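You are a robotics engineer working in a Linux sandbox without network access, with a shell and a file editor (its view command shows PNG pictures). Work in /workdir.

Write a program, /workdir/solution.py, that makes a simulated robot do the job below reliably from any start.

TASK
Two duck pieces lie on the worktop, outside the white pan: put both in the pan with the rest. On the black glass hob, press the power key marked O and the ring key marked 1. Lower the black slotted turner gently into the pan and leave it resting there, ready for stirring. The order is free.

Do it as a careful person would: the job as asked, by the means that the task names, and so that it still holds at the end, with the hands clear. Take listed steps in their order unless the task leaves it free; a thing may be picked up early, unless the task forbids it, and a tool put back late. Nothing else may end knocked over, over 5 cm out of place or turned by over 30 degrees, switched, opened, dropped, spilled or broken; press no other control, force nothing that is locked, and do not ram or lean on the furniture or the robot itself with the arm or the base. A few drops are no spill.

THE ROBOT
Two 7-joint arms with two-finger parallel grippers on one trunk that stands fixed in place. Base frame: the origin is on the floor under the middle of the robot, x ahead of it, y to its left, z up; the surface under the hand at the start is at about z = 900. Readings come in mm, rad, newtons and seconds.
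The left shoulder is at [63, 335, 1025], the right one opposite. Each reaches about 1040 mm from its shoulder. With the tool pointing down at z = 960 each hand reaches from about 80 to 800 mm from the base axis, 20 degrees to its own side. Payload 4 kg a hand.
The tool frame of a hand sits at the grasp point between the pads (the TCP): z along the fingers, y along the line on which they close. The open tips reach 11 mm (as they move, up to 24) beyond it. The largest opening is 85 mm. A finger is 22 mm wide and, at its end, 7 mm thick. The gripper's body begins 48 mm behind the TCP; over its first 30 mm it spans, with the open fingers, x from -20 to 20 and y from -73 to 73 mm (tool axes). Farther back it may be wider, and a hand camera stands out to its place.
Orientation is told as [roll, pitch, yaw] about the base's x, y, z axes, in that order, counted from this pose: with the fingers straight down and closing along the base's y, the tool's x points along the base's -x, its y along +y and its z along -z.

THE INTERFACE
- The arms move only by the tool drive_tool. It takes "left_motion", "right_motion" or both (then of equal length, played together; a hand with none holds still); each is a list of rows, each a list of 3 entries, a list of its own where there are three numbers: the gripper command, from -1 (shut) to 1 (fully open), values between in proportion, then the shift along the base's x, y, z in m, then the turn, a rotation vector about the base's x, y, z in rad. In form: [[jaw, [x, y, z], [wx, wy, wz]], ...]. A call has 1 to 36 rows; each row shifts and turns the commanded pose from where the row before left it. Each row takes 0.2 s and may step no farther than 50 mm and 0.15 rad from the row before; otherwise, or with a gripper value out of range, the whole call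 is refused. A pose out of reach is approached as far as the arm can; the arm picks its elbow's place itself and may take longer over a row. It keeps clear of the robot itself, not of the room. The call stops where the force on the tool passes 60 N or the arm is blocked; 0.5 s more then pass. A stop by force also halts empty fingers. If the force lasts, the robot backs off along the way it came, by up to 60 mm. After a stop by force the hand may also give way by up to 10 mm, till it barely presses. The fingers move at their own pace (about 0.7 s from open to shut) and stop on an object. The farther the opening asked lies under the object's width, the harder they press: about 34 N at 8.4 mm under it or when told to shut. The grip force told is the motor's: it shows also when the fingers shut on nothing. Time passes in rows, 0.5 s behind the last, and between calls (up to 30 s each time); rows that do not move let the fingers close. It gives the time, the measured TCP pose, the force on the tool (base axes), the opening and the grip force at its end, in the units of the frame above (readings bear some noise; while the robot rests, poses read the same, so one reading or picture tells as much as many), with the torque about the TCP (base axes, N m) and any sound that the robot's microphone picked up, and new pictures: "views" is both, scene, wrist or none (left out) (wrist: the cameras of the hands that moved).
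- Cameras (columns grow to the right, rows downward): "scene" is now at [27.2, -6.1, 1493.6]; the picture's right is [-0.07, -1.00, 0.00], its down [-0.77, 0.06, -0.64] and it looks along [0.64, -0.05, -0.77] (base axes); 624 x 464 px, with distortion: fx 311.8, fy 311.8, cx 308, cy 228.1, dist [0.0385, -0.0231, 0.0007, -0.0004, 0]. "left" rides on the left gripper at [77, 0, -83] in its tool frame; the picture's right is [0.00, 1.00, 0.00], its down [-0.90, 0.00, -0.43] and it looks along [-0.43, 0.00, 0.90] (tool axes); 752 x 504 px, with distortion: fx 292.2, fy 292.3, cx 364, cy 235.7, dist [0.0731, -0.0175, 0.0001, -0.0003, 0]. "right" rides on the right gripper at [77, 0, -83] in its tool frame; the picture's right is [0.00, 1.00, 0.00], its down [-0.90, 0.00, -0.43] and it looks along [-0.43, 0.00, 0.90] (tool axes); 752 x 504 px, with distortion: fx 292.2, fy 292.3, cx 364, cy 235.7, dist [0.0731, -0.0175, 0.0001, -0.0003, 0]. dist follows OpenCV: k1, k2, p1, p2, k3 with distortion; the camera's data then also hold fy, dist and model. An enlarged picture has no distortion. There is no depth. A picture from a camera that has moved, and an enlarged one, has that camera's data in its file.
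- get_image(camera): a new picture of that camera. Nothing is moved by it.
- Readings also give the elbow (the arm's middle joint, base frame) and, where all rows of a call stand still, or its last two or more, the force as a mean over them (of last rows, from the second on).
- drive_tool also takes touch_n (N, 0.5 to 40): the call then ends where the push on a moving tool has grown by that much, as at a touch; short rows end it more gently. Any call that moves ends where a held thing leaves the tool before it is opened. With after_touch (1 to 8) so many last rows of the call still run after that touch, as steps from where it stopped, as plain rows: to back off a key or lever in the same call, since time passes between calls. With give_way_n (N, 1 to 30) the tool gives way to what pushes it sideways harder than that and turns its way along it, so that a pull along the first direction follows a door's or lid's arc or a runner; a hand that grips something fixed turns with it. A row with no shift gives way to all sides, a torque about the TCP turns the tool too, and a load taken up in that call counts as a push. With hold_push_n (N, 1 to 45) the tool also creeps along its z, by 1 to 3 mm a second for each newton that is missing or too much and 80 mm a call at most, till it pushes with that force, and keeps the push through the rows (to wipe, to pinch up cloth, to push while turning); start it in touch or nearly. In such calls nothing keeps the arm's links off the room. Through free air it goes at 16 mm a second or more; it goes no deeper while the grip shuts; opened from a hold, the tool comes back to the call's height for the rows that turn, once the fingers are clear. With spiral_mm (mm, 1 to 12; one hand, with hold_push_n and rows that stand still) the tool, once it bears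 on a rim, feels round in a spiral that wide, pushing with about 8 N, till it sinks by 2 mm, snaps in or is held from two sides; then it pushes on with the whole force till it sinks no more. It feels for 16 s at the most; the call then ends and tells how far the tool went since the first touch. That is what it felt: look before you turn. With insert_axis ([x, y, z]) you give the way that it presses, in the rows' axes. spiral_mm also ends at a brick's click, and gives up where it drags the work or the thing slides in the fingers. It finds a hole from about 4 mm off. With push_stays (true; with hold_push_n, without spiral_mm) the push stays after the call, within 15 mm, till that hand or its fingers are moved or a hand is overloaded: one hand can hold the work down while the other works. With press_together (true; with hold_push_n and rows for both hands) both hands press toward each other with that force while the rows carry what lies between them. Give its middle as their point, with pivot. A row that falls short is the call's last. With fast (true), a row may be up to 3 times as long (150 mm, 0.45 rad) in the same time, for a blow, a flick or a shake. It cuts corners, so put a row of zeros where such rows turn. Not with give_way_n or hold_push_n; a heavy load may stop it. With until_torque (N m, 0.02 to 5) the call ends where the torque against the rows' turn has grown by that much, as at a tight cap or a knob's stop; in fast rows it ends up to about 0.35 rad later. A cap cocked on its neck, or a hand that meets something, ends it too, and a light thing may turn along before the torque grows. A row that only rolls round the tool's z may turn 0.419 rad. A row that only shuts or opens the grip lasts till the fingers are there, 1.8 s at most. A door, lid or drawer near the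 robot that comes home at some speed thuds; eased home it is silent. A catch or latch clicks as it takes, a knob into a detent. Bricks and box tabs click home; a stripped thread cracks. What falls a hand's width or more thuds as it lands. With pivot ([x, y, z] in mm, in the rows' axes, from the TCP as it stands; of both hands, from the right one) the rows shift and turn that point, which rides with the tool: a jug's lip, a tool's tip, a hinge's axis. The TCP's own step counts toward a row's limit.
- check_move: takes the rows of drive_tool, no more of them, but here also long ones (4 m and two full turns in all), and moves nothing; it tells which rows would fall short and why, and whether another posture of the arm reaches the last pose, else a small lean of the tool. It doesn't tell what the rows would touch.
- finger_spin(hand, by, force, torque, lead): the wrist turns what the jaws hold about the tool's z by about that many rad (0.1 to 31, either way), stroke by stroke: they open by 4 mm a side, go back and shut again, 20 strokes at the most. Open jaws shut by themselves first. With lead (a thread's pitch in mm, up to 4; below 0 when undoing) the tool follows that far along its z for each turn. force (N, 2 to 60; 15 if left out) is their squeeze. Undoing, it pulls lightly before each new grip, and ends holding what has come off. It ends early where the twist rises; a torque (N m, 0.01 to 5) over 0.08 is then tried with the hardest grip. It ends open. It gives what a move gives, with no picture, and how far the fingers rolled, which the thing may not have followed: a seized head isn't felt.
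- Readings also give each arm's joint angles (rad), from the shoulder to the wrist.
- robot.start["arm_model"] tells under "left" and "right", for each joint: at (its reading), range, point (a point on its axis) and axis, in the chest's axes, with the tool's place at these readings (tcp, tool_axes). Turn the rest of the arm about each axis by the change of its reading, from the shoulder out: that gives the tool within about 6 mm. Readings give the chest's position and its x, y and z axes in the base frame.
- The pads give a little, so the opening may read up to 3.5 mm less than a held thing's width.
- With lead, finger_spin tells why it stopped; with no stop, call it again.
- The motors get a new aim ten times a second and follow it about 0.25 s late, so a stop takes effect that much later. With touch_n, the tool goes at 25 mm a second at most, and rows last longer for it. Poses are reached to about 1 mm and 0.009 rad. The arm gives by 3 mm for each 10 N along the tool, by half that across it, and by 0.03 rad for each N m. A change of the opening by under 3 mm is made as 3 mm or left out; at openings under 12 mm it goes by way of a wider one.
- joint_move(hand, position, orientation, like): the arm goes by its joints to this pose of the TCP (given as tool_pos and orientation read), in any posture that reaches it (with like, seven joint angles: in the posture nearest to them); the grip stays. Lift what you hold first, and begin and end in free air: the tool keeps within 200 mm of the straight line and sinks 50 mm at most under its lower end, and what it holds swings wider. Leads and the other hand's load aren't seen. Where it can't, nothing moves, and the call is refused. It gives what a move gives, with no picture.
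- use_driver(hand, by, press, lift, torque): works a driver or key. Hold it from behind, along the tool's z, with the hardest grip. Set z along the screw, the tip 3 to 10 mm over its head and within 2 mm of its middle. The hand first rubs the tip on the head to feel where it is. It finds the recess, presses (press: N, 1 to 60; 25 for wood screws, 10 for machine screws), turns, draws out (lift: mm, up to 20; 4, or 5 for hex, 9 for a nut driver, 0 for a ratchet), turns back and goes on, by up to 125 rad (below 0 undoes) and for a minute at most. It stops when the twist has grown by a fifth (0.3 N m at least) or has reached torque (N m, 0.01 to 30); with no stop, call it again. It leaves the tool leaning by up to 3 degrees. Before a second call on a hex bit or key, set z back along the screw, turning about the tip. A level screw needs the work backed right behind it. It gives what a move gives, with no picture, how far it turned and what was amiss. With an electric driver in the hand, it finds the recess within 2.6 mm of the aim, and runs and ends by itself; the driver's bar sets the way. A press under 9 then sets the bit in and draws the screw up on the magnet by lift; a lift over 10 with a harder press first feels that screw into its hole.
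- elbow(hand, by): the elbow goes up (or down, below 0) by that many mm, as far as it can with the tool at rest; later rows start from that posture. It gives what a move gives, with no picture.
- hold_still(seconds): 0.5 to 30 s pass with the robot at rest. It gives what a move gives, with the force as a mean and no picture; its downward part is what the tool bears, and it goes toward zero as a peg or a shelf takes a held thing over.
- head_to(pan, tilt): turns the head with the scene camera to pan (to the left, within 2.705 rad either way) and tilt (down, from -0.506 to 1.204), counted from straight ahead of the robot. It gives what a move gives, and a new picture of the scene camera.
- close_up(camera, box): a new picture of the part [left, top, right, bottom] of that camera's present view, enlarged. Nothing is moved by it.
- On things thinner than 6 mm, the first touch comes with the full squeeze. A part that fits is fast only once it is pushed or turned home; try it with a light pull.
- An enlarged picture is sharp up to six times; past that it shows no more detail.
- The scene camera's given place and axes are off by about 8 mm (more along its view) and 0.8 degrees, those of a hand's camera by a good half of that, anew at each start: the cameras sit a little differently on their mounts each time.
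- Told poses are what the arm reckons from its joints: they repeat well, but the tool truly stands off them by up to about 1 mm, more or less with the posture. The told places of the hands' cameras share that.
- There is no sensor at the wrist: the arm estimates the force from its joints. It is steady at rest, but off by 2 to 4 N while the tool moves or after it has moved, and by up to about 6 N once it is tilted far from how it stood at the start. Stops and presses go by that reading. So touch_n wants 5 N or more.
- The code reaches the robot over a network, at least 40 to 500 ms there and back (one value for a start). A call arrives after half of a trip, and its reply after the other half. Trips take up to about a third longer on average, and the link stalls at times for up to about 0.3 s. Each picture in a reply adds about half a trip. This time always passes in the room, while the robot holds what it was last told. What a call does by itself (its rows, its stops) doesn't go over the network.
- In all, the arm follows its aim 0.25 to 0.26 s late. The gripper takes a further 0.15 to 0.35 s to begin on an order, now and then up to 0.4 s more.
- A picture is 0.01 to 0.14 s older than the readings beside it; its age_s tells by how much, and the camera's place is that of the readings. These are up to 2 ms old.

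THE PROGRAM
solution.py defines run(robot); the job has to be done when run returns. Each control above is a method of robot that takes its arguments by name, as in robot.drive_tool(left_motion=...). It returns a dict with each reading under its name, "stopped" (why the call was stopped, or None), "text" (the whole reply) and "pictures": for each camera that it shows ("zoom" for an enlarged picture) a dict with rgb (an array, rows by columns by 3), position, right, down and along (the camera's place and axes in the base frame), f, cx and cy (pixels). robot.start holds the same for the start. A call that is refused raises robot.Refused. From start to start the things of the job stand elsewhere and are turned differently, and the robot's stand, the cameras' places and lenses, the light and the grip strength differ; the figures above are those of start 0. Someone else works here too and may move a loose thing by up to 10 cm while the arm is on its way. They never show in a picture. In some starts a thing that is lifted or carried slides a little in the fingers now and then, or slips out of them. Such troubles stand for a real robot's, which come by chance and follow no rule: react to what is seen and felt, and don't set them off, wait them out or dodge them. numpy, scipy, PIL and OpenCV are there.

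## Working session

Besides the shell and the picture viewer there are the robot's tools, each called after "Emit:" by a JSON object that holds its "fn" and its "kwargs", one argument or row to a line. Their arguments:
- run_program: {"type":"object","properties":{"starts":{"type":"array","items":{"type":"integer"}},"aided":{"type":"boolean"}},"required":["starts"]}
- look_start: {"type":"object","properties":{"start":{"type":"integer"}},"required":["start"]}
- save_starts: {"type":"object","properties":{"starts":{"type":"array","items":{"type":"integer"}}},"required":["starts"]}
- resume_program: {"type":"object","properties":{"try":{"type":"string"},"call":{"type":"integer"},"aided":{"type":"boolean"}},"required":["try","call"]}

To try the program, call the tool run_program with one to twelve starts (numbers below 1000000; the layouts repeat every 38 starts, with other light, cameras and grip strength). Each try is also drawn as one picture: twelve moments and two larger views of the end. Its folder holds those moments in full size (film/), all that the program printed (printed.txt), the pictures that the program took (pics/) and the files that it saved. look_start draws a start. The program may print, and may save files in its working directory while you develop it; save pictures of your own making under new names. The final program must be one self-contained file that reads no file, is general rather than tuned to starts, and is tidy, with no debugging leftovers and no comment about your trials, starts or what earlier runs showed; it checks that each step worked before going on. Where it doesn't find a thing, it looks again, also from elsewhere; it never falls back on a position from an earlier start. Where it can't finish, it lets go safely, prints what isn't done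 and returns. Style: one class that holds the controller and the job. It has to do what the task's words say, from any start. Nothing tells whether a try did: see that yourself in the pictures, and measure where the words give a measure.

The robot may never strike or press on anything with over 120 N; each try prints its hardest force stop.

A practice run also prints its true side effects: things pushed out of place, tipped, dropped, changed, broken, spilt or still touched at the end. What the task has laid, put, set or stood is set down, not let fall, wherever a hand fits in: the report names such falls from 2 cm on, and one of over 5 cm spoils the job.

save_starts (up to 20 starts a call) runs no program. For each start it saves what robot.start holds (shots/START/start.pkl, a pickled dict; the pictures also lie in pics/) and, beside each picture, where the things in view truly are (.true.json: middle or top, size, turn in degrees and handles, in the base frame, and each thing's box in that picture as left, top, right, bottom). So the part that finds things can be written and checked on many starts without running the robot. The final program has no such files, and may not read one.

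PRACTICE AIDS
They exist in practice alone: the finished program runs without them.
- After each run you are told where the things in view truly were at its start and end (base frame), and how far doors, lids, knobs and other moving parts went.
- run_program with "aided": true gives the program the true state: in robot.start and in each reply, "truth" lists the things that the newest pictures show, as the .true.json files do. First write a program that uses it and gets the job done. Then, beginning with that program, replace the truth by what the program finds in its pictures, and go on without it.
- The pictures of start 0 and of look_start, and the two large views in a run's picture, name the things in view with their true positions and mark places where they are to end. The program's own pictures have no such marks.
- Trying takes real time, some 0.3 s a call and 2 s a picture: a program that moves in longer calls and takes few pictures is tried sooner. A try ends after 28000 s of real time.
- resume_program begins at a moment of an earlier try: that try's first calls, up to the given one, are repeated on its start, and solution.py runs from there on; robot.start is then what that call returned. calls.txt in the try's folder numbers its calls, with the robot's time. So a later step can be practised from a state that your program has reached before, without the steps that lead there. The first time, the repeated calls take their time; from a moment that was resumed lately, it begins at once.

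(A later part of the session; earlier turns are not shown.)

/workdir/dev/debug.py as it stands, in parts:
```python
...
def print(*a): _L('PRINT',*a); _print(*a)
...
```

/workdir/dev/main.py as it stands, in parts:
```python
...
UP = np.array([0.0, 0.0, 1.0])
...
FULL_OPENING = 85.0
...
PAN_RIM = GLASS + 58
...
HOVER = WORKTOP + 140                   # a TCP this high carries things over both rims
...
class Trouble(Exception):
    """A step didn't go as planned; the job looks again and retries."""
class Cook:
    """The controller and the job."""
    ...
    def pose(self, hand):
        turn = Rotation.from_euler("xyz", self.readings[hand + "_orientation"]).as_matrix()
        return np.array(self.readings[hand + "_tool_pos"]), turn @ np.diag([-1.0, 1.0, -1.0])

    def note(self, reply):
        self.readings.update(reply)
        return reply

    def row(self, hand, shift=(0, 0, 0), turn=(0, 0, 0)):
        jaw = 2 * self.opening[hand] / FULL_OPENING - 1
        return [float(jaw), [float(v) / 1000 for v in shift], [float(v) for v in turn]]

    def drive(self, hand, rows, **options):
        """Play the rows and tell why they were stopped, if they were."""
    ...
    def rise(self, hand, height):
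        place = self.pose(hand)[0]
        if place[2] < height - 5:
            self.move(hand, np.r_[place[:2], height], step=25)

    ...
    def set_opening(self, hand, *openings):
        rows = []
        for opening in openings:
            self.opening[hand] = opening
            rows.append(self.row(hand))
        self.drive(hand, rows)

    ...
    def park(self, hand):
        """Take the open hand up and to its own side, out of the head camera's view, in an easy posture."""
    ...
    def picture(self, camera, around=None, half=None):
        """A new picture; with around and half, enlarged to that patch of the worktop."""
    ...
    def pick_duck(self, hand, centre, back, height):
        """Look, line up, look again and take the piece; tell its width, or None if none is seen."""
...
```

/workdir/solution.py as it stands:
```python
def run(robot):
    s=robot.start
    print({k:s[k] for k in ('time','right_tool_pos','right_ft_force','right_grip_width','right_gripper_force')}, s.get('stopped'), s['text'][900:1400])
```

Emit:
{"fn": "resume_program", "kwargs": {
  "try": "038_start115",
  "call": 51
}}

```text
start 115: the program ran to its end; ended at 115 s after 0 calls; force stops 0; side effects: duck is still touched; picture: runs/045_start115/film.png
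truly, at the start (base frame, mm): duck piece middle [359.0, 72.0, 914.0], turned -92.0 degrees; shallow casserole pan middle [835.0, -158.0, 934.0], turned -90.0 degrees; duck piece middle [417.0, 100.0, 912.0], turned -91.0 degrees; hob power key middle [574.0, -40.0, 905.0], slid to -0.0 (shut 0.0, open 2.0); left zone key middle [574.0, -190.0, 905.0], slid to -0.0 (shut 0.0, open 2.0); slotted turner middle [691.0, 109.0, 916.0], turned -6.0 degrees; middle zone key middle [574.0, -245.0, 905.0], slid to -0.0 (shut 0.0, open 2.0); plus key middle [574.0, -125.0, 905.0], slid to -0.0 (shut 0.0, open 2.0); right zone key middle [574.0, -300.0, 905.0], slid to -0.0 (shut 0.0, open 2.0); minus key middle [574.0, -85.0, 905.0], slid to -0.0 (shut 0.0, open 2.0); duck piece middle [730.0, -184.0, 921.0], turned -90.0 degrees; duck piece middle [745.0, -238.0, 921.0], turned -90.0 degrees; duck piece middle [734.0, -94.0, 924.0], turned -90.0 degrees; duck piece middle [751.0, -155.0, 919.0], turned -90.0 degrees; duck piece middle [755.0, -201.0, 923.0], turned -90.0 degrees; spoon rest middle [693.0, -375.0, 915.0], turned -89.0 degrees
truly, at the end (base frame, mm): duck piece middle [356.0, 73.0, 914.0], turned -87.0 degrees; shallow casserole pan middle [835.0, -158.0, 934.0], turned -90.0 degrees; hob power key middle [574.0, -40.0, 905.0], slid to -0.0 (shut 0.0, open 2.0); left zone key middle [574.0, -190.0, 905.0], slid to -0.0 (shut 0.0, open 2.0); minus key middle [574.0, -85.0, 905.0], slid to -0.0 (shut 0.0, open 2.0); plus key middle [574.0, -125.0, 905.0], slid to -0.0 (shut 0.0, open 2.0); measuring jug middle [650.0, 665.0, 972.0], turned -102.0 degrees; top drawer unit drawer middle [590.0, 300.0, 777.0], slid to 0.0 (shut 0.0, open 635.0); steel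 mixing bowl middle [665.0, 350.0, 950.0], turned -90.0 degrees; whisk middle [700.0, 520.0, 927.0], turned 178.0 degrees; middle zone key middle [574.0, -245.0, 905.0], slid to -0.0 (shut 0.0, open 2.0); kettle switch middle [789.0, 680.0, 938.0], turned to 0.0 degrees (shut 0.0, open 14.0); right zone key middle [574.0, -300.0, 905.0], slid to -0.0 (shut 0.0, open 2.0); second drawer unit drawer middle [590.0, 300.0, 633.0], slid to 0.0 (shut 0.0, open 635.0)
truly, parts that move: hob power key slides from 0 (shut) to 2 (open) mm: -0 at the start, -0 to -0 on the way, -0 at the end; left zone key slides from 0 (shut) to 2 (open) mm: -0 at the start, -0 to -0 on the way, -0 at the end; middle zone key slides from 0 (shut) to 2 (open) mm: -0 at the start, -0 to -0 on the way, -0 at the end; plus key slides from 0 (shut) to 2 (open) mm: -0 at the start, -0 to -0 on the way, -0 at the end; right zone key slides from 0 (shut) to 2 (open) mm: -0 at the start, -0 to -0 on the way, -0 at the end; minus key slides from 0 (shut) to 2 (open) mm: -0 at the start, -0 to -0 on the way, -0 at the end; top drawer unit drawer slides from 0 (shut) to 635 (open) mm: 0 at the start, 0 to 0 on the way, 0 at the end; kettle switch turns from 0 (shut) to 14 (open) degrees: 0 at the start, 0 to 0 on the way, 0 at the end
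{'time': 115.0, 'right_tool_pos': [360.5, 70.3, 924.7], 'right_ft_force': [-0.6, -1.0, 1.6], 'right_grip_width': 18.4, 'right_gripper_force': 29.3} None
```

Emit:
{"fn": "resume_program", "kwargs": {
  "try": "038_start115",
  "call": 54
}}

```text
start 115: the program ran to its end; ended at 121 s after 0 calls; force stops 0; side effects: duck broken; duck is still touched; picture: runs/046_start115/film.png
truly, at the start (base frame, mm): duck piece middle [359.0, 72.0, 914.0], turned -92.0 degrees; shallow casserole pan middle [835.0, -158.0, 934.0], turned -90.0 degrees; duck piece middle [417.0, 100.0, 912.0], turned -91.0 degrees; hob power key middle [574.0, -40.0, 905.0], slid to -0.0 (shut 0.0, open 2.0); left zone key middle [574.0, -190.0, 905.0], slid to -0.0 (shut 0.0, open 2.0); slotted turner middle [691.0, 109.0, 916.0], turned -6.0 degrees; middle zone key middle [574.0, -245.0, 905.0], slid to -0.0 (shut 0.0, open 2.0); plus key middle [574.0, -125.0, 905.0], slid to -0.0 (shut 0.0, open 2.0); right zone key middle [574.0, -300.0, 905.0], slid to -0.0 (shut 0.0, open 2.0); minus key middle [574.0, -85.0, 905.0], slid to -0.0 (shut 0.0, open 2.0); duck piece middle [730.0, -184.0, 921.0], turned -90.0 degrees; duck piece middle [745.0, -238.0, 921.0], turned -90.0 degrees; duck piece middle [734.0, -94.0, 924.0], turned -90.0 degrees; duck piece middle [751.0, -155.0, 919.0], turned -90.0 degrees; duck piece middle [755.0, -201.0, 923.0], turned -90.0 degrees; spoon rest middle [693.0, -375.0, 915.0], turned -89.0 degrees
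truly, at the end (base frame, mm): duck piece middle [356.0, 74.0, 914.0], turned -87.0 degrees; shallow casserole pan middle [835.0, -158.0, 934.0], turned -90.0 degrees; hob power key middle [574.0, -40.0, 905.0], slid to -0.0 (shut 0.0, open 2.0); left zone key middle [574.0, -190.0, 905.0], slid to -0.0 (shut 0.0, open 2.0); minus key middle [574.0, -85.0, 905.0], slid to -0.0 (shut 0.0, open 2.0); plus key middle [574.0, -125.0, 905.0], slid to -0.0 (shut 0.0, open 2.0); measuring jug middle [650.0, 665.0, 972.0], turned -102.0 degrees; top drawer unit drawer middle [590.0, 300.0, 777.0], slid to 0.0 (shut 0.0, open 635.0); steel mixing bowl middle [665.0, 350.0, 950.0], turned -90.0 degrees; whisk middle [700.0, 520.0, 927.0], turned 178.0 degrees; middle zone key middle [574.0, -245.0, 905.0], slid to -0.0 (shut 0.0, open 2.0); kettle switch middle [789.0, 680.0, 938.0], turned to 0.0 degrees (shut 0.0, open 14.0); right zone key middle [574.0, -300.0, 905.0], slid to -0.0 (shut 0.0, open 2.0); second drawer unit drawer middle [590.0, 300.0, 633.0], slid to 0.0 (shut 0.0, open 635.0)
truly, parts that move: hob power key slides from 0 (shut) to 2 (open) mm: -0 at the start, -0 to -0 on the way, -0 at the end; left zone key slides from 0 (shut) to 2 (open) mm: -0 at the start, -0 to -0 on the way, -0 at the end; middle zone key slides from 0 (shut) to 2 (open) mm: -0 at the start, -0 to -0 on the way, -0 at the end; plus key slides from 0 (shut) to 2 (open) mm: -0 at the start, -0 to -0 on the way, -0 at the end; right zone key slides from 0 (shut) to 2 (open) mm: -0 at the start, -0 to -0 on the way, -0 at the end; minus key slides from 0 (shut) to 2 (open) mm: -0 at the start, -0 to -0 on the way, -0 at the end; top drawer unit drawer slides from 0 (shut) to 635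 (open) mm: 0 at the start, 0 to 0 on the way, 0 at the end; kettle switch turns from 0 (shut) to 14 (open) degrees: 0 at the start, 0 to 0 on the way, 0 at the end
{'time': 121.1, 'right_tool_pos': [359.6, 71.0, 924.6], 'right_ft_force': [-1.2, -0.6, 1.6], 'right_grip_width': 21.2, 'right_gripper_force': 0.0} None
```

Emit:
{"fn": "resume_program", "kwargs": {
  "try": "038_start119",
  "call": 52
}}

```text
start 119: the program ran to its end; ended at 117 s after 0 calls; force stops 0; side effects: duck is still touched; picture: runs/047_start119/film.png
truly, at the start (base frame, mm): duck piece middle [432.0, -17.0, 914.0], turned -6.0 degrees; shallow casserole pan middle [835.0, -158.0, 934.0], turned -90.0 degrees; duck piece middle [509.0, -271.0, 912.0], turned -95.0 degrees; hob power key middle [574.0, -40.0, 905.0], slid to -0.0 (shut 0.0, open 2.0); left zone key middle [574.0, -190.0, 905.0], slid to -0.0 (shut 0.0, open 2.0); slotted turner middle [703.0, 103.0, 916.0], turned 1.0 degrees; right zone key middle [574.0, -300.0, 905.0], slid to -0.0 (shut 0.0, open 2.0); middle zone key middle [574.0, -245.0, 905.0], slid to -0.0 (shut 0.0, open 2.0); minus key middle [574.0, -85.0, 905.0], slid to -0.0 (shut 0.0, open 2.0); plus key middle [574.0, -125.0, 905.0], slid to -0.0 (shut 0.0, open 2.0); spoon rest middle [693.0, -375.0, 915.0], turned -89.0 degrees
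truly, at the end (base frame, mm): duck piece middle [430.0, -19.0, 914.0], turned -7.0 degrees; shallow casserole pan middle [835.0, -158.0, 934.0], turned -90.0 degrees; hob power key middle [574.0, -40.0, 905.0], slid to -0.0 (shut 0.0, open 2.0); left zone key middle [574.0, -190.0, 905.0], slid to -0.0 (shut 0.0, open 2.0); slotted turner middle [703.0, 103.0, 916.0], turned 1.0 degrees; minus key middle [574.0, -85.0, 905.0], slid to -0.0 (shut 0.0, open 2.0); plus key middle [574.0, -125.0, 905.0], slid to -0.0 (shut 0.0, open 2.0); middle zone key middle [574.0, -245.0, 905.0], slid to -0.0 (shut 0.0, open 2.0); measuring jug middle [650.0, 665.0, 972.0], turned -102.0 degrees; right zone key middle [574.0, -300.0, 905.0], slid to -0.0 (shut 0.0, open 2.0); steel mixing bowl middle [665.0, 350.0, 950.0], turned -90.0 degrees; whisk middle [700.0, 520.0, 927.0], turned 178.0 degrees; top drawer unit drawer middle [590.0, 300.0, 777.0], slid to 0.0 (shut 0.0, open 635.0); kettle switch middle [789.0, 680.0, 938.0], turned to 0.0 degrees (shut 0.0, open 14.0); top pan drawer unit pan drawer middle [589.0, -400.0, 776.0], slid to 0.0 (shut 0.0, open 635.0)
truly, parts that move: hob power key slides from 0 (shut) to 2 (open) mm: -0 at the start, -0 to -0 on the way, -0 at the end; left zone key slides from 0 (shut) to 2 (open) mm: -0 at the start, -0 to -0 on the way, -0 at the end; right zone key slides from 0 (shut) to 2 (open) mm: -0 at the start, -0 to -0 on the way, -0 at the end; middle zone key slides from 0 (shut) to 2 (open) mm: -0 at the start, -0 to -0 on the way, -0 at the end; minus key slides from 0 (shut) to 2 (open) mm: -0 at the start, -0 to -0 on the way, -0 at the end; plus key slides from 0 (shut) to 2 (open) mm: -0 at the start, -0 to -0 on the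 way, -0 at the end; top drawer unit drawer slides from 0 (shut) to 635 (open) mm: 0 at the start, 0 to 0 on the way, 0 at the end; kettle switch turns from 0 (shut) to 14 (open) degrees: 0 at the start, 0 to 0 on the way, 0 at the end
{'time': 117.0, 'right_tool_pos': [435.6, -19.0, 924.5], 'right_ft_force': [0.2, -0.8, 1.2], 'right_grip_width': 20.8, 'right_gripper_force': 4.0} None
```

```bash
cd /workdir && cat > dev/exp.py <<'E'


def run(robot):
    import time
    t0=time.time()
    c=Cook(robot); out=open('trials.txt','w')
    c.main,c.helper='right','left'; h='right'
    c.park('left'); c.park('right'); c.note(robot.head_to(pan=0.,tilt=.85)); c.picture('scene')
    truth=c.readings['truth']
    c.pan=np.array([t for t in truth if 'casserole' in t['name']][0]['centre']); c.pan[2]=PAN_RIM
    c.panel=(np.array([c.pan[0]-261,c.pan[1]-12,906]),0.)
    rng=np.random.default_rng(int(robot.start['left_tool_pos'][0]*10))
    def close(hand,widths):
        c.set_opening(hand,widths[1]-3)
        goal=widths[1]-3
        while c.readings[h+'_gripper_force']<0.7 and goal>14:
            goal-=1.0; c.set_opening(hand,goal+4.1,goal)
        base=c.pose(h)[0].copy()
        for block in range(12):
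            if time.time()-t0>limit: break
            dz=(0,3,-1.5)[block%3]
            c.set_opening(h,goal+6)
            c.drive(h,[c.row(h,(base+dz*UP-c.pose(h)[0])/2)]*2)
            c.set_opening(h,goal)
            for k in range(9):
                p='AEM'[k%3]; prev=c.opening[h]; g=goal+rng.uniform(-.4,.4); t=c.readings['time']
                if p=='A': c.set_opening(h,max(prev,g)+3.1,g)
                if p=='E': c.set_opening(h,g+8); t=c.readings['time']; c.set_opening(h,g)
                if p=='M':
                    c.set_opening(h,g+8); t=c.readings['time']; c.opening[h]=g
                    c.drive(h,[c.row(h,(0.3*s,0,0)) for s in (1,-1,1,-1)])
                f=c.readings[h+'_gripper_force']
                print(name,dz,p,'%.2f %.2f %.1f %.1f %.2f %.1f %.1f'%(prev,g,c.readings[h+'_grip_width'],f,c.readings['time']-t,c.readings[h+'_ft_force'][2],c.pose(h)[0][2]),file=out,flush=True)
                if f<1.5: goal-=.35
                elif 4<f<10: goal+=.35
        c.set_opening(h,goal+18)
        raise Trouble('done')
    c.close_lightly=close
    for name,size,limit in (('thin',[36,30,29],700),('wedge',[31,39,25],1300)):
        T=[t for t in truth if t['name']=='duck piece' and t['size']==size]
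        try:
            c.opening[h]=FULL_OPENING
            c.pick_duck(h,np.array(T[0]['centre']),25,HOVER+20)
        except Trouble as t: print(name,t)
        c.rise(h,HOVER)
E
cat dev/main.py dev/exp.py > solution.py
```

```text
(no output)
```

Emit:
{"fn": "run_program", "kwargs": {
  "starts": [115,119,80,83,66,92],
  "aided": true
}}

```text
start 115: the program ran to its end; ended at 753 s after 462 calls; force stops 0; side effects: duck broken; picture: runs/048_start115/film.png
truly, at the start (base frame, mm): duck piece middle [359.0, 72.0, 914.0], turned -92.0 degrees; shallow casserole pan middle [835.0, -158.0, 934.0], turned -90.0 degrees; duck piece middle [417.0, 100.0, 912.0], turned -91.0 degrees; hob power key middle [574.0, -40.0, 905.0], slid to -0.0 (shut 0.0, open 2.0); left zone key middle [574.0, -190.0, 905.0], slid to -0.0 (shut 0.0, open 2.0); slotted turner middle [691.0, 109.0, 916.0], turned -6.0 degrees; middle zone key middle [574.0, -245.0, 905.0], slid to -0.0 (shut 0.0, open 2.0); plus key middle [574.0, -125.0, 905.0], slid to -0.0 (shut 0.0, open 2.0); right zone key middle [574.0, -300.0, 905.0], slid to -0.0 (shut 0.0, open 2.0); minus key middle [574.0, -85.0, 905.0], slid to -0.0 (shut 0.0, open 2.0); duck piece middle [730.0, -184.0, 921.0], turned -90.0 degrees; duck piece middle [745.0, -238.0, 921.0], turned -90.0 degrees; duck piece middle [734.0, -94.0, 924.0], turned -90.0 degrees; duck piece middle [751.0, -155.0, 919.0], turned -90.0 degrees; duck piece middle [755.0, -201.0, 923.0], turned -90.0 degrees; spoon rest middle [693.0, -375.0, 915.0], turned -89.0 degrees
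truly, at the end (base frame, mm): duck piece middle [356.0, 75.0, 914.0], turned -92.0 degrees; shallow casserole pan middle [835.0, -158.0, 934.0], turned -90.0 degrees; duck piece middle [418.0, 96.0, 912.0], turned -105.0 degrees; hob power key middle [574.0, -40.0, 905.0], slid to -0.0 (shut 0.0, open 2.0); left zone key middle [574.0, -190.0, 905.0], slid to -0.0 (shut 0.0, open 2.0); slotted turner middle [691.0, 109.0, 916.0], turned -6.0 degrees; minus key middle [574.0, -85.0, 905.0], slid to -0.0 (shut 0.0, open 2.0); measuring jug middle [650.0, 665.0, 972.0], turned -102.0 degrees; plus key middle [574.0, -125.0, 905.0], slid to -0.0 (shut 0.0, open 2.0); steel mixing bowl middle [665.0, 350.0, 950.0], turned -90.0 degrees; whisk middle [700.0, 520.0, 927.0], turned 178.0 degrees; top drawer unit drawer middle [590.0, 300.0, 777.0], slid to 0.0 (shut 0.0, open 635.0); middle zone key middle [574.0, -245.0, 905.0], slid to -0.0 (shut 0.0, open 2.0); duck piece middle [771.0, -82.0, 920.0], turned -90.0 degrees; duck piece middle [795.0, -46.0, 925.0], turned -90.0 degrees; kettle switch middle [789.0, 680.0, 938.0], turned to 0.0 degrees (shut 0.0, open 14.0)
truly, parts that move: hob power key slides from 0 (shut) to 2 (open) mm: -0 at the start, -0 to -0 on the way, -0 at the end; left zone key slides from 0 (shut) to 2 (open) mm: -0 at the start, -0 to -0 on the way, -0 at the end; middle zone key slides from 0 (shut) to 2 (open) mm: -0 at the start, -0 to -0 on the way, -0 at the end; plus key slides from 0 (shut) to 2 (open) mm: -0 at the start, -0 to -0 on the way, -0 at the end; right zone key slides from 0 (shut) to 2 (open) mm: -0 at the start, -0 to -0 on the way, -0 at the end; minus key slides from 0 (shut) to 2 (open) mm: -0 at the start, -0 to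 -0 on the way, -0 at the end; kettle switch turns from 0 (shut) to 14 (open) degrees: 0 at the start, 0 to 0 on the way, 0 at the end; top pan drawer unit pan drawer slides from 0 (shut) to 635 (open) mm: 0 at the start, 0 to 0 on the way, 0 at the end
thin done
wedge done

start 119: the program ran to its end; ended at 718 s after 463 calls; force stops 0; side effects: duck broken; picture: runs/048_start119/film.png
truly, at the start (base frame, mm): duck piece middle [432.0, -17.0, 914.0], turned -6.0 degrees; shallow casserole pan middle [835.0, -158.0, 934.0], turned -90.0 degrees; duck piece middle [509.0, -271.0, 912.0], turned -95.0 degrees; hob power key middle [574.0, -40.0, 905.0], slid to -0.0 (shut 0.0, open 2.0); left zone key middle [574.0, -190.0, 905.0], slid to -0.0 (shut 0.0, open 2.0); slotted turner middle [703.0, 103.0, 916.0], turned 1.0 degrees; right zone key middle [574.0, -300.0, 905.0], slid to -0.0 (shut 0.0, open 2.0); middle zone key middle [574.0, -245.0, 905.0], slid to -0.0 (shut 0.0, open 2.0); minus key middle [574.0, -85.0, 905.0], slid to -0.0 (shut 0.0, open 2.0); plus key middle [574.0, -125.0, 905.0], slid to -0.0 (shut 0.0, open 2.0); spoon rest middle [693.0, -375.0, 915.0], turned -89.0 degrees
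truly, at the end (base frame, mm): duck piece middle [430.0, -17.0, 914.0], turned -10.0 degrees; shallow casserole pan middle [835.0, -158.0, 934.0], turned -90.0 degrees; duck piece middle [512.0, -273.0, 912.0], turned -100.0 degrees; hob power key middle [574.0, -40.0, 905.0], slid to -0.0 (shut 0.0, open 2.0); left zone key middle [574.0, -190.0, 905.0], slid to -0.0 (shut 0.0, open 2.0); slotted turner middle [703.0, 103.0, 916.0], turned 1.0 degrees; middle zone key middle [574.0, -245.0, 905.0], slid to -0.0 (shut 0.0, open 2.0); right zone key middle [574.0, -300.0, 905.0], slid to -0.0 (shut 0.0, open 2.0); plus key middle [574.0, -125.0, 905.0], slid to -0.0 (shut 0.0, open 2.0); minus key middle [574.0, -85.0, 905.0], slid to -0.0 (shut 0.0, open 2.0); spoon rest middle [693.0, -375.0, 915.0], turned -89.0 degrees; duck piece middle [755.0, -201.0, 923.0], turned -90.0 degrees; duck piece middle [769.0, -255.0, 924.0], turned -90.0 degrees; duck piece middle [751.0, -155.0, 919.0], turned -90.0 degrees; duck piece middle [770.0, -217.0, 920.0], turned -90.0 degrees; measuring jug middle [650.0, 665.0, 972.0], turned -102.0 degrees
truly, parts that move: hob power key slides from 0 (shut) to 2 (open) mm: -0 at the start, -0 to -0 on the way, -0 at the end; left zone key slides from 0 (shut) to 2 (open) mm: -0 at the start, -0 to -0 on the way, -0 at the end; right zone key slides from 0 (shut) to 2 (open) mm: -0 at the start, -0 to -0 on the way, -0 at the end; middle zone key slides from 0 (shut) to 2 (open) mm: -0 at the start, -0 to -0 on the way, -0 at the end; minus key slides from 0 (shut) to 2 (open) mm: -0 at the start, -0 to -0 on the way, -0 at the end; plus key slides from 0 (shut) to 2 (open) mm: -0 at the start, -0 to -0 on the way, -0 at the end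; kettle switch turns from 0 (shut) to 14 (open) degrees: 0 at the start, 0 to 0 on the way, 0 at the end; top pan drawer unit pan drawer slides from 0 (shut) to 635 (open) mm: 0 at the start, 0 to 0 on the way, 0 at the end
thin done
wedge done

start 80: the program ran to its end; ended at 709 s after 467 calls; force stops 0; side effects: none; picture: runs/048_start80/film.png
truly, at the start (base frame, mm): duck piece middle [274.0, 45.0, 914.0], turned -11.0 degrees; shallow casserole pan middle [785.0, -158.0, 934.0], turned -90.0 degrees; duck piece middle [373.0, -157.0, 912.0], turned 119.0 degrees; hob power key middle [524.0, -40.0, 905.0], slid to -0.0 (shut 0.0, open 2.0); left zone key middle [524.0, -190.0, 905.0], slid to -0.0 (shut 0.0, open 2.0); slotted turner middle [660.0, 140.0, 916.0], turned -178.0 degrees; minus key middle [524.0, -85.0, 905.0], slid to -0.0 (shut 0.0, open 2.0); plus key middle [524.0, -125.0, 905.0], slid to -0.0 (shut 0.0, open 2.0); middle zone key middle [524.0, -245.0, 905.0], slid to -0.0 (shut 0.0, open 2.0); right zone key middle [524.0, -300.0, 905.0], slid to -0.0 (shut 0.0, open 2.0); duck piece middle [684.0, -94.0, 924.0], turned -90.0 degrees; duck piece middle [714.0, -55.0, 924.0], turned -90.0 degrees; steel mixing bowl middle [615.0, 350.0, 950.0], turned -90.0 degrees; duck piece middle [706.0, -91.0, 920.0], turned -90.0 degrees; duck piece middle [721.0, -82.0, 920.0], turned -90.0 degrees
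truly, at the end (base frame, mm): duck piece middle [271.0, 46.0, 914.0], turned -14.0 degrees; shallow casserole pan middle [785.0, -158.0, 934.0], turned -90.0 degrees; duck piece middle [373.0, -158.0, 912.0], turned 119.0 degrees; hob power key middle [524.0, -40.0, 905.0], slid to -0.0 (shut 0.0, open 2.0); left zone key middle [524.0, -190.0, 905.0], slid to -0.0 (shut 0.0, open 2.0); slotted turner middle [660.0, 140.0, 916.0], turned -178.0 degrees; plus key middle [524.0, -125.0, 905.0], slid to -0.0 (shut 0.0, open 2.0); minus key middle [524.0, -85.0, 905.0], slid to -0.0 (shut 0.0, open 2.0); middle zone key middle [524.0, -245.0, 905.0], slid to -0.0 (shut 0.0, open 2.0); right zone key middle [524.0, -300.0, 905.0], slid to -0.0 (shut 0.0, open 2.0); measuring jug middle [600.0, 665.0, 972.0], turned -102.0 degrees; whisk middle [650.0, 520.0, 927.0], turned 178.0 degrees; duck piece middle [684.0, -94.0, 924.0], turned -90.0 degrees; steel mixing bowl middle [615.0, 350.0, 950.0], turned -90.0 degrees; duck piece middle [706.0, -91.0, 920.0], turned -90.0 degrees; spoon rest middle [643.0, -375.0, 915.0], turned -89.0 degrees
truly, parts that move: hob power key slides from 0 (shut) to 2 (open) mm: -0 at the start, -0 to -0 on the way, -0 at the end; left zone key slides from 0 (shut) to 2 (open) mm: -0 at the start, -0 to -0 on the way, -0 at the end; minus key slides from 0 (shut) to 2 (open) mm: -0 at the start, -0 to -0 on the way, -0 at the end; plus key slides from 0 (shut) to 2 (open) mm: -0 at the start, -0 to -0 on the way, -0 at the end; middle zone key slides from 0 (shut) to 2 (open) mm: -0 at the start, -0 to -0 on the way, -0 at the end; right zone key slides from 0 (shut) to 2 (open) mm: -0 at the start, -0 to -0 on the way, -0 at the end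; kettle switch turns from 0 (shut) to 14 (open) degrees: 0 at the start, 0 to 0 on the way, 0 at the end; kettle lid turns from 0 (shut) to 82 (open) degrees: -0 at the start, -0 to -0 on the way, -0 at the end
thin done
wedge done

start 83: the program ran to its end; ended at 635 s after 466 calls; force stops 0; side effects: none; picture: runs/048_start83/film.png
truly, at the start (base frame, mm): duck piece middle [251.0, -73.0, 914.0], turned -82.0 degrees; shallow casserole pan middle [785.0, -208.0, 934.0], turned -90.0 degrees; duck piece middle [339.0, -312.0, 912.0], turned -140.0 degrees; hob power key middle [524.0, -90.0, 905.0], slid to -0.0 (shut 0.0, open 2.0); left zone key middle [524.0, -240.0, 905.0], slid to -0.0 (shut 0.0, open 2.0); slotted turner middle [592.0, 131.0, 916.0], turned -173.0 degrees; right zone key middle [524.0, -350.0, 905.0], slid to -0.0 (shut 0.0, open 2.0); middle zone key middle [524.0, -295.0, 905.0], slid to -0.0 (shut 0.0, open 2.0); plus key middle [524.0, -175.0, 905.0], slid to -0.0 (shut 0.0, open 2.0); spoon rest middle [643.0, -425.0, 915.0], turned -89.0 degrees; minus key middle [524.0, -135.0, 905.0], slid to -0.0 (shut 0.0, open 2.0); duck piece middle [695.0, -288.0, 921.0], turned -90.0 degrees; duck piece middle [680.0, -234.0, 921.0], turned -90.0 degrees; duck piece middle [719.0, -305.0, 924.0], turned -90.0 degrees; duck piece middle [705.0, -251.0, 923.0], turned -90.0 degrees; duck piece middle [720.0, -267.0, 920.0], turned -90.0 degrees
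truly, at the end (base frame, mm): duck piece middle [247.0, -72.0, 914.0], turned -88.0 degrees; shallow casserole pan middle [785.0, -208.0, 934.0], turned -90.0 degrees; duck piece middle [341.0, -312.0, 912.0], turned -137.0 degrees; hob power key middle [524.0, -90.0, 905.0], slid to -0.0 (shut 0.0, open 2.0); left zone key middle [524.0, -240.0, 905.0], slid to -0.0 (shut 0.0, open 2.0); slotted turner middle [592.0, 131.0, 916.0], turned -173.0 degrees; middle zone key middle [524.0, -295.0, 905.0], slid to -0.0 (shut 0.0, open 2.0); right zone key middle [524.0, -350.0, 905.0], slid to -0.0 (shut 0.0, open 2.0); measuring jug middle [600.0, 615.0, 972.0], turned -102.0 degrees; plus key middle [524.0, -175.0, 905.0], slid to -0.0 (shut 0.0, open 2.0); minus key middle [524.0, -135.0, 905.0], slid to -0.0 (shut 0.0, open 2.0); whisk middle [650.0, 470.0, 927.0], turned 178.0 degrees; spoon rest middle [643.0, -425.0, 915.0], turned -89.0 degrees; top pan drawer unit pan drawer middle [539.0, -450.0, 776.0], slid to 0.0 (shut 0.0, open 635.0); duck piece middle [680.0, -234.0, 921.0], turned -90.0 degrees; duck piece middle [695.0, -288.0, 921.0], turned -90.0 degrees
truly, parts that move: hob power key slides from 0 (shut) to 2 (open) mm: -0 at the start, -0 to -0 on the way, -0 at the end; left zone key slides from 0 (shut) to 2 (open) mm: -0 at the start, -0 to -0 on the way, -0 at the end; right zone key slides from 0 (shut) to 2 (open) mm: -0 at the start, -0 to -0 on the way, -0 at the end; middle zone key slides from 0 (shut) to 2 (open) mm: -0 at the start, -0 to -0 on the way, -0 at the end; plus key slides from 0 (shut) to 2 (open) mm: -0 at the start, -0 to -0 on the way, -0 at the end; minus key slides from 0 (shut) to 2 (open) mm: -0 at the start, -0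 to -0 on the way, -0 at the end; kettle switch turns from 0 (shut) to 14 (open) degrees: 0 at the start, 0 to 0 on the way, 0 at the end; kettle lid turns from 0 (shut) to 82 (open) degrees: -0 at the start, -0 to -0 on the way, -0 at the end
thin done
wedge done

start 66: the program ran to its end; ended at 652 s after 465 calls; force stops 0; side effects: duck broken; duck broken; picture: runs/048_start66/film.png
truly, at the start (base frame, mm): duck piece middle [367.0, 22.0, 914.0], turned -44.0 degrees; shallow casserole pan middle [785.0, -208.0, 934.0], turned -90.0 degrees; duck piece middle [268.0, -183.0, 912.0], turned -69.0 degrees; hob power key middle [524.0, -90.0, 905.0], slid to -0.0 (shut 0.0, open 2.0); left zone key middle [524.0, -240.0, 905.0], slid to -0.0 (shut 0.0, open 2.0); slotted turner middle [688.0, 123.0, 916.0], turned -2.0 degrees; minus key middle [524.0, -135.0, 905.0], slid to -0.0 (shut 0.0, open 2.0); plus key middle [524.0, -175.0, 905.0], slid to -0.0 (shut 0.0, open 2.0); middle zone key middle [524.0, -295.0, 905.0], slid to -0.0 (shut 0.0, open 2.0); right zone key middle [524.0, -350.0, 905.0], slid to -0.0 (shut 0.0, open 2.0); steel mixing bowl middle [615.0, 300.0, 950.0], turned -90.0 degrees
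truly, at the end (base frame, mm): duck piece middle [363.0, 23.0, 914.0], turned -45.0 degrees; shallow casserole pan middle [785.0, -208.0, 934.0], turned -90.0 degrees; duck piece middle [270.0, -182.0, 912.0], turned -88.0 degrees; hob power key middle [524.0, -90.0, 905.0], slid to -0.0 (shut 0.0, open 2.0); left zone key middle [524.0, -240.0, 905.0], slid to -0.0 (shut 0.0, open 2.0); slotted turner middle [688.0, 123.0, 916.0], turned -2.0 degrees; measuring jug middle [600.0, 615.0, 972.0], turned -102.0 degrees; plus key middle [524.0, -175.0, 905.0], slid to -0.0 (shut 0.0, open 2.0); minus key middle [524.0, -135.0, 905.0], slid to -0.0 (shut 0.0, open 2.0); middle zone key middle [524.0, -295.0, 905.0], slid to -0.0 (shut 0.0, open 2.0); right zone key middle [524.0, -350.0, 905.0], slid to -0.0 (shut 0.0, open 2.0); whisk middle [650.0, 470.0, 927.0], turned 178.0 degrees; kettle switch middle [739.0, 630.0, 938.0], turned to 0.0 degrees (shut 0.0, open 14.0); steel mixing bowl middle [615.0, 300.0, 950.0], turned -90.0 degrees; kettle lid middle [842.0, 589.0, 1115.0], turned to -0.0 degrees (shut 0.0, open 82.0); kettle middle [820.0, 571.0, 1014.0], turned -140.0 degrees
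truly, parts that move: hob power key slides from 0 (shut) to 2 (open) mm: -0 at the start, -0 to -0 on the way, -0 at the end; left zone key slides from 0 (shut) to 2 (open) mm: -0 at the start, -0 to -0 on the way, -0 at the end; minus key slides from 0 (shut) to 2 (open) mm: -0 at the start, -0 to -0 on the way, -0 at the end; plus key slides from 0 (shut) to 2 (open) mm: -0 at the start, -0 to -0 on the way, -0 at the end; middle zone key slides from 0 (shut) to 2 (open) mm: -0 at the start, -0 to -0 on the way, -0 at the end; right zone key slides from 0 (shut) to 2 (open) mm: -0 at the start, -0 to -0 on the way, -0 at the end; kettle switch turns from 0 (shut) to 14 (open) degrees: 0 at the start, 0 to 0 on the way, 0 at the end; kettle lid turns from 0 (shut) to 82 (open) degrees: -0 at the start, -0 to -0 on the way, -0 at the end
thin done
wedge done

start 92: the program ran to its end; ended at 674 s after 464 calls; force stops 0; side effects: none; picture: runs/048_start92/film.png
truly, at the start (base frame, mm): duck piece middle [368.0, -16.0, 914.0], turned 47.0 degrees; shallow casserole pan middle [785.0, -208.0, 934.0], turned -90.0 degrees; duck piece middle [448.0, -199.0, 912.0], turned 25.0 degrees; hob power key middle [524.0, -90.0, 905.0], slid to -0.0 (shut 0.0, open 2.0); left zone key middle [524.0, -240.0, 905.0], slid to -0.0 (shut 0.0, open 2.0); slotted turner middle [658.0, 117.0, 916.0], turned -2.0 degrees; middle zone key middle [524.0, -295.0, 905.0], slid to -0.0 (shut 0.0, open 2.0); right zone key middle [524.0, -350.0, 905.0], slid to -0.0 (shut 0.0, open 2.0); plus key middle [524.0, -175.0, 905.0], slid to -0.0 (shut 0.0, open 2.0); minus key middle [524.0, -135.0, 905.0], slid to -0.0 (shut 0.0, open 2.0); duck piece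 middle [680.0, -234.0, 921.0], turned -90.0 degrees; spoon rest middle [643.0, -425.0, 915.0], turned -89.0 degrees; duck piece middle [695.0, -288.0, 921.0], turned -90.0 degrees; duck piece middle [705.0, -251.0, 923.0], turned -90.0 degrees; duck piece middle [701.0, -205.0, 919.0], turned -90.0 degrees; duck piece middle [684.0, -144.0, 924.0], turned -90.0 degrees
truly, at the end (base frame, mm): duck piece middle [367.0, -19.0, 914.0], turned 46.0 degrees; shallow casserole pan middle [785.0, -208.0, 934.0], turned -90.0 degrees; duck piece middle [444.0, -194.0, 912.0], turned 12.0 degrees; hob power key middle [524.0, -90.0, 905.0], slid to -0.0 (shut 0.0, open 2.0); left zone key middle [524.0, -240.0, 905.0], slid to -0.0 (shut 0.0, open 2.0); slotted turner middle [658.0, 117.0, 916.0], turned -2.0 degrees; plus key middle [524.0, -175.0, 905.0], slid to -0.0 (shut 0.0, open 2.0); minus key middle [524.0, -135.0, 905.0], slid to -0.0 (shut 0.0, open 2.0); middle zone key middle [524.0, -295.0, 905.0], slid to -0.0 (shut 0.0, open 2.0); right zone key middle [524.0, -350.0, 905.0], slid to -0.0 (shut 0.0, open 2.0); measuring jug middle [600.0, 615.0, 972.0], turned -102.0 degrees; duck piece middle [684.0, -144.0, 924.0], turned -90.0 degrees; duck piece middle [701.0, -205.0, 919.0], turned -90.0 degrees; duck piece middle [695.0, -288.0, 921.0], turned -90.0 degrees; duck piece middle [706.0, -141.0, 920.0], turned -90.0 degrees; duck piece middle [721.0, -132.0, 920.0], turned -90.0 degrees
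truly, parts that move: hob power key slides from 0 (shut) to 2 (open) mm: -0 at the start, -0 to -0 on the way, -0 at the end; left zone key slides from 0 (shut) to 2 (open) mm: -0 at the start, -0 to -0 on the way, -0 at the end; middle zone key slides from 0 (shut) to 2 (open) mm: -0 at the start, -0 to -0 on the way, -0 at the end; right zone key slides from 0 (shut) to 2 (open) mm: -0 at the start, -0 to -0 on the way, -0 at the end; plus key slides from 0 (shut) to 2 (open) mm: -0 at the start, -0 to -0 on the way, -0 at the end; minus key slides from 0 (shut) to 2 (open) mm: -0 at the start, -0 to -0 on the way, -0 at the end; kettle switch turns from 0 (shut) to 14 (open) degrees: 0 at the start, 0 to 0 on the way, 0 at the end; kettle lid turns from 0 (shut) to 82 (open) degrees: -0 at the start, -0 to -0 on the way, -0 at the end
thin done
wedge done
```

```bash
cd /workdir && cp dev/main.py solution.py; cat > dev/t40.py <<'E'
import glob,sys,collections,numpy as np
run=sys.argv[1]
R=[]
for f in sorted(glob.glob(f'runs/{run}_start*/trials.txt')):
    s=f.split('start')[1].split('/')[0]
    for l in open(f):
        a=l.split(); R.append((s,a[0],a[1],a[2],*map(float,a[3:])))
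T=collections.defaultdict(lambda:[0,0])
for r in R:
    sp=r[7]>10
    for k in (('dz',r[2]),('pat',r[3]),('s',r[0],r[1])): T[k][0]+=sp; T[k][1]+=1
for k in sorted(T): print(k,T[k],end='; ')
print()
for i,r in enumerate(R):
    if r[7]>10: print(r[:4],'goal %.1f w %.1f g %.1f dt %.1f Fz %.1f z %.1f'%r[5:],'| before w-goal/g %.1f %.1f %.1f'%R[i-1][5:8])
E
python3 dev/t40.py 048
```

```text
('dz', '-1.5') [33, 432]; ('dz', '0') [22, 432]; ('dz', '3') [26, 432]; ('pat', 'A') [50, 432]; ('pat', 'E') [27, 432]; ('pat', 'M') [4, 432]; ('s', '115', 'thin') [9, 108]; ('s', '115', 'wedge') [12, 108]; ('s', '119', 'thin') [4, 108]; ('s', '119', 'wedge') [11, 108]; ('s', '66', 'thin') [3, 108]; ('s', '66', 'wedge') [5, 108]; ('s', '80', 'thin') [7, 108]; ('s', '80', 'wedge') [6, 108]; ('s', '83', 'thin') [4, 108]; ('s', '83', 'wedge') [2, 108]; ('s', '92', 'thin') [6, 108]; ('s', '92', 'wedge') [12, 108]; 
('115', 'thin', '3', 'A') goal 16.3 w 17.6 g 12.2 dt 2.1 Fz -2.0 z 927.5 | before w-goal/g 16.7 26.4 0.9
('115', 'thin', '3', 'A') goal 16.0 w 17.2 g 12.3 dt 1.8 Fz -2.0 z 927.5 | before w-goal/g 16.1 17.6 4.7
('115', 'thin', '3', 'E') goal 16.3 w 16.8 g 34.4 dt 2.2 Fz -1.5 z 927.6 | before w-goal/g 17.0 18.0 2.1
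('115', 'thin', '-1.5', 'A') goal 17.3 w 17.2 g 13.4 dt 3.0 Fz -0.1 z 924.6 | before w-goal/g 16.8 18.0 3.1
('115', 'thin', '0', 'A') goal 16.7 w 17.2 g 20.7 dt 1.7 Fz -0.4 z 924.6 | before w-goal/g 16.8 19.6 1.7
('115', 'thin', '0', 'A') goal 16.6 w 16.8 g 34.4 dt 2.2 Fz -1.7 z 924.9 | before w-goal/g 17.1 18.0 0.9
('115', 'thin', '3', 'A') goal 16.5 w 17.2 g 12.6 dt 1.7 Fz -2.6 z 927.5 | before w-goal/g 16.8 18.0 3.4
('115', 'thin', '-1.5', 'A') goal 16.4 w 17.2 g 12.1 dt 1.7 Fz 1.6 z 924.7 | before w-goal/g 17.0 18.0 2.6
('115', 'thin', '-1.5', 'E') goal 16.5 w 17.6 g 12.4 dt 1.4 Fz -1.1 z 924.5 | before w-goal/g 17.3 18.0 1.1
('115', 'wedge', '0', 'A') goal 32.4 w 31.2 g 26.7 dt 1.7 Fz -0.2 z 924.7 | before w-goal/g 32.2 33.2 2.0
('115', 'wedge', '0', 'E') goal 32.1 w 31.2 g 27.2 dt 1.3 Fz -0.2 z 924.8 | before w-goal/g 31.8 32.4 7.5
('115', 'wedge', '-1.5', 'A') goal 30.4 w 30.4 g 29.1 dt 2.6 Fz 3.3 z 924.0 | before w-goal/g 30.5 34.8 1.7
('115', 'wedge', '-1.5', 'A') goal 30.4 w 31.2 g 10.8 dt 1.7 Fz -0.4 z 923.8 | before w-goal/g 30.8 32.4 3.9
('115', 'wedge', '-1.5', 'E') goal 30.4 w 31.2 g 15.8 dt 1.4 Fz 1.7 z 923.7 | before w-goal/g 30.7 32.0 2.1
('115', 'wedge', '0', 'A') goal 29.9 w 30.8 g 14.8 dt 1.6 Fz -0.7 z 924.7 | before w-goal/g 30.0 31.2 3.6
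('115', 'wedge', '3', 'A') goal 29.8 w 30.4 g 10.7 dt 1.7 Fz -1.4 z 927.8 | before w-goal/g 30.1 31.2 2.5
('115', 'wedge', '3', 'E') goal 29.6 w 29.2 g 29.0 dt 1.3 Fz -0.4 z 928.3 | before w-goal/g 29.1 30.8 3.3
('115', 'wedge', '-1.5', 'A') goal 29.2 w 29.2 g 29.9 dt 1.7 Fz 4.4 z 923.9 | before w-goal/g 29.1 30.8 3.5
('115', 'wedge', '-1.5', 'E') goal 29.4 w 28.8 g 28.3 dt 1.4 Fz 0.2 z 924.1 | before w-goal/g 30.0 30.8 1.3
('115', 'wedge', '3', 'A') goal 29.0 w 29.2 g 18.1 dt 1.8 Fz 0.3 z 926.9 | before w-goal/g 28.7 30.0 3.6
('115', 'wedge', '-1.5', 'A') goal 28.3 w 28.4 g 29.6 dt 1.6 Fz 3.1 z 924.1 | before w-goal/g 27.9 28.8 1.2
('119', 'thin', '-1.5', 'M') goal 17.0 w 17.1 g 33.5 dt 2.5 Fz -0.8 z 924.1 | before w-goal/g 17.6 18.9 1.4
('119', 'thin', '0', 'E') goal 16.9 w 18.0 g 12.9 dt 1.3 Fz -0.9 z 924.2 | before w-goal/g 16.6 18.0 2.5
('119', 'thin', '3', 'A') goal 16.5 w 17.1 g 34.5 dt 2.4 Fz -1.2 z 926.6 | before w-goal/g 16.8 18.0 3.4
('119', 'thin', '0', 'E') goal 16.9 w 17.7 g 19.3 dt 1.9 Fz 3.3 z 924.2 | before w-goal/g 16.7 18.0 7.4
('119', 'wedge', '3', 'E') goal 29.3 w 28.8 g 27.9 dt 1.5 Fz -0.9 z 928.1 | before w-goal/g 29.1 30.4 3.3
('119', 'wedge', '3', 'A') goal 29.4 w 28.8 g 27.2 dt 1.7 Fz -0.6 z 927.6 | before w-goal/g 29.1 30.4 3.1
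('119', 'wedge', '-1.5', 'A') goal 29.2 w 30.1 g 12.8 dt 1.8 Fz 1.1 z 923.5 | before w-goal/g 29.0 30.1 2.9
('119', 'wedge', '-1.5', 'E') goal 29.4 w 29.4 g 21.6 dt 1.4 Fz 0.4 z 923.5 | before w-goal/g 29.7 30.7 1.3
('119', 'wedge', '-1.5', 'E') goal 28.7 w 29.1 g 26.9 dt 1.4 Fz -0.2 z 923.5 | before w-goal/g 28.9 30.4 4.1
('119', 'wedge', '3', 'A') goal 28.7 w 29.4 g 10.6 dt 1.8 Fz 0.2 z 928.3 | before w-goal/g 28.7 33.2 1.7
('119', 'wedge', '-1.5', 'A') goal 28.4 w 29.1 g 12.0 dt 1.7 Fz 1.3 z 923.5 | before w-goal/g 28.2 29.4 3.0
('119', 'wedge', '0', 'A') goal 28.9 w 28.5 g 29.0 dt 1.6 Fz 1.0 z 925.1 | before w-goal/g 29.3 30.1 1.9
('119', 'wedge', '3', 'A') goal 28.1 w 28.8 g 11.7 dt 1.7 Fz 0.7 z 927.6 | before w-goal/g 28.2 29.1 2.5
('119', 'wedge', '3', 'E') goal 28.4 w 28.8 g 11.8 dt 1.3 Fz 0.8 z 927.7 | before w-goal/g 28.1 28.8 11.7
('119', 'wedge', '-1.5', 'E') goal 28.1 w 28.8 g 12.7 dt 1.2 Fz 1.4 z 923.6 | before w-goal/g 28.5 29.4 3.0
('66', 'thin', '-1.5', 'E') goal 16.6 w 16.8 g 34.2 dt 1.4 Fz 2.7 z 923.5 | before w-goal/g 17.5 18.0 0.7
('66', 'thin', '3', 'A') goal 16.1 w 17.2 g 19.8 dt 1.7 Fz -0.4 z 927.1 | before w-goal/g 17.0 17.6 1.0
('66', 'thin', '3', 'A') goal 15.9 w 16.4 g 37.8 dt 1.5 Fz -0.2 z 927.4 | before w-goal/g 16.4 17.2 3.2
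('66', 'wedge', '3', 'M') goal 31.3 w 30.8 g 23.4 dt 2.2 Fz 1.4 z 927.5 | before w-goal/g 31.1 32.0 3.1
('66', 'wedge', '0', 'E') goal 30.7 w 30.4 g 24.3 dt 1.0 Fz 2.2 z 924.9 | before w-goal/g 30.7 31.6 2.5
('66', 'wedge', '0', 'A') goal 28.9 w 28.4 g 35.1 dt 1.6 Fz 1.5 z 924.5 | before w-goal/g 28.5 30.0 4.4
('66', 'wedge', '3', 'A') goal 28.7 w 28.8 g 17.6 dt 1.6 Fz 2.4 z 927.9 | before w-goal/g 28.6 29.6 3.3
('66', 'wedge', '3', 'A') goal 28.6 w 28.0 g 32.7 dt 1.6 Fz 2.1 z 928.3 | before w-goal/g 29.1 30.0 1.2
('80', 'thin', '3', 'E') goal 19.1 w 20.0 g 10.1 dt 1.3 Fz 1.4 z 926.7 | before w-goal/g 19.6 20.4 1.4
('80', 'thin', '-1.5', 'A') goal 19.4 w 19.6 g 28.6 dt 1.5 Fz 4.0 z 924.2 | before w-goal/g 19.0 20.4 3.1
('80', 'thin', '0', 'A') goal 19.4 w 19.6 g 23.3 dt 1.6 Fz 2.7 z 924.1 | before w-goal/g 19.1 20.4 3.9
('80', 'thin', '-1.5', 'A') goal 19.8 w 19.6 g 26.5 dt 1.8 Fz 3.3 z 924.2 | before w-goal/g 20.0 20.8 2.3
('80', 'thin', '0', 'A') goal 20.0 w 19.6 g 24.8 dt 1.6 Fz 3.6 z 924.2 | before w-goal/g 20.6 20.8 0.0
('80', 'thin', '-1.5', 'A') goal 19.5 w 20.0 g 10.8 dt 1.6 Fz 4.5 z 924.0 | before w-goal/g 19.1 20.4 4.5
('80', 'thin', '-1.5', 'E') goal 19.1 w 19.2 g 30.0 dt 2.2 Fz 1.1 z 924.1 | before w-goal/g 19.8 29.6 0.1
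('80', 'wedge', '3', 'M') goal 27.5 w 28.4 g 19.2 dt 2.2 Fz -0.6 z 927.3 | before w-goal/g 28.1 29.2 2.1
('80', 'wedge', '-1.5', 'A') goal 28.3 w 28.0 g 26.2 dt 1.6 Fz 4.1 z 923.7 | before w-goal/g 28.3 29.2 3.1
('80', 'wedge', '-1.5', 'A') goal 28.0 w 28.0 g 26.0 dt 1.6 Fz 3.8 z 923.9 | before w-goal/g 28.8 29.6 1.1
('80', 'wedge', '0', 'A') goal 27.9 w 28.0 g 27.2 dt 1.6 Fz 2.2 z 923.8 | before w-goal/g 28.2 29.2 2.9
('80', 'wedge', '-1.5', 'A') goal 28.6 w 28.0 g 25.3 dt 1.8 Fz 2.9 z 923.8 | before w-goal/g 28.3 29.2 2.4
('80', 'wedge', '0', 'M') goal 27.6 w 28.4 g 23.0 dt 2.2 Fz 2.7 z 924.4 | before w-goal/g 28.2 29.2 3.0
('83', 'thin', '-1.5', 'E') goal 19.1 w 19.6 g 34.0 dt 1.2 Fz 3.6 z 924.5 | before w-goal/g 18.9 20.5 3.8
('83', 'thin', '0', 'E') goal 19.1 w 20.0 g 18.5 dt 1.1 Fz 0.5 z 924.2 | before w-goal/g 19.8 20.9 1.4
('83', 'thin', '3', 'A') goal 19.3 w 19.6 g 29.8 dt 1.4 Fz 0.3 z 928.5 | before w-goal/g 19.0 20.5 4.3
('83', 'thin', '-1.5', 'A') goal 19.4 w 19.1 g 32.8 dt 1.6 Fz 4.0 z 924.2 | before w-goal/g 19.6 20.5 0.6
('83', 'wedge', '-1.5', 'A') goal 29.1 w 30.4 g 13.5 dt 1.5 Fz 4.0 z 923.6 | before w-goal/g 29.1 30.8 3.9
('83', 'wedge', '-1.5', 'A') goal 29.3 w 30.4 g 23.5 dt 1.8 Fz 1.7 z 923.7 | before w-goal/g 29.5 38.7 0.0
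('92', 'thin', '0', 'E') goal 19.6 w 19.6 g 21.9 dt 1.4 Fz 0.3 z 925.4 | before w-goal/g 19.0 20.4 4.3
('92', 'thin', '3', 'A') goal 19.4 w 19.6 g 22.0 dt 1.5 Fz -0.7 z 928.1 | before w-goal/g 19.8 20.4 1.4
('92', 'thin', '-1.5', 'E') goal 19.4 w 20.0 g 12.0 dt 1.1 Fz 0.1 z 924.3 | before w-goal/g 19.7 20.8 1.0
('92', 'thin', '0', 'A') goal 19.0 w 19.2 g 23.6 dt 2.0 Fz -0.9 z 925.3 | before w-goal/g 19.1 23.6 1.6
('92', 'thin', '-1.5', 'E') goal 19.0 w 20.0 g 15.8 dt 2.3 Fz 0.3 z 924.5 | before w-goal/g 19.8 20.8 0.8
('92', 'thin', '-1.5', 'A') goal 18.8 w 20.0 g 19.0 dt 2.1 Fz 0.2 z 924.6 | before w-goal/g 19.4 20.4 1.0
('92', 'wedge', '0', 'E') goal 30.6 w 30.8 g 18.2 dt 1.0 Fz 1.4 z 924.4 | before w-goal/g 30.4 31.6 2.1
('92', 'wedge', '0', 'A') goal 30.9 w 30.8 g 16.5 dt 1.7 Fz 1.4 z 924.6 | before w-goal/g 30.6 36.0 2.0
('92', 'wedge', '3', 'E') goal 30.2 w 30.8 g 17.8 dt 1.0 Fz 1.0 z 927.4 | before w-goal/g 30.5 31.6 2.5
('92', 'wedge', '-1.5', 'E') goal 30.2 w 30.4 g 21.0 dt 3.1 Fz 0.7 z 923.5 | before w-goal/g 30.3 31.6 4.0
('92', 'wedge', '3', 'A') goal 30.0 w 30.0 g 22.0 dt 2.2 Fz -0.1 z 926.5 | before w-goal/g 30.1 31.6 3.1
('92', 'wedge', '0', 'A') goal 30.0 w 30.0 g 21.2 dt 2.1 Fz -0.1 z 924.8 | before w-goal/g 30.6 31.6 1.9
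('92', 'wedge', '0', 'E') goal 30.6 w 30.8 g 20.0 dt 1.2 Fz 0.4 z 923.8 | before w-goal/g 30.0 30.0 21.2
('92', 'wedge', '0', 'A') goal 30.6 w 31.2 g 13.7 dt 1.5 Fz 0.6 z 924.5 | before w-goal/g 29.9 31.2 4.8
('92', 'wedge', '3', 'A') goal 30.3 w 30.8 g 19.3 dt 1.5 Fz -0.8 z 926.8 | before w-goal/g 30.5 31.6 2.2
('92', 'wedge', '-1.5', 'A') goal 29.9 w 30.4 g 21.6 dt 1.9 Fz 2.4 z 923.7 | before w-goal/g 30.5 31.6 2.9
('92', 'wedge', '-1.5', 'A') goal 30.1 w 30.0 g 20.8 dt 1.6 Fz -0.7 z 924.1 | before w-goal/g 30.4 38.8 1.4
('92', 'wedge', '3', 'E') goal 30.5 w 30.0 g 20.5 dt 1.2 Fz -0.4 z 927.3 | before w-goal/g 30.9 31.6 0.0
```

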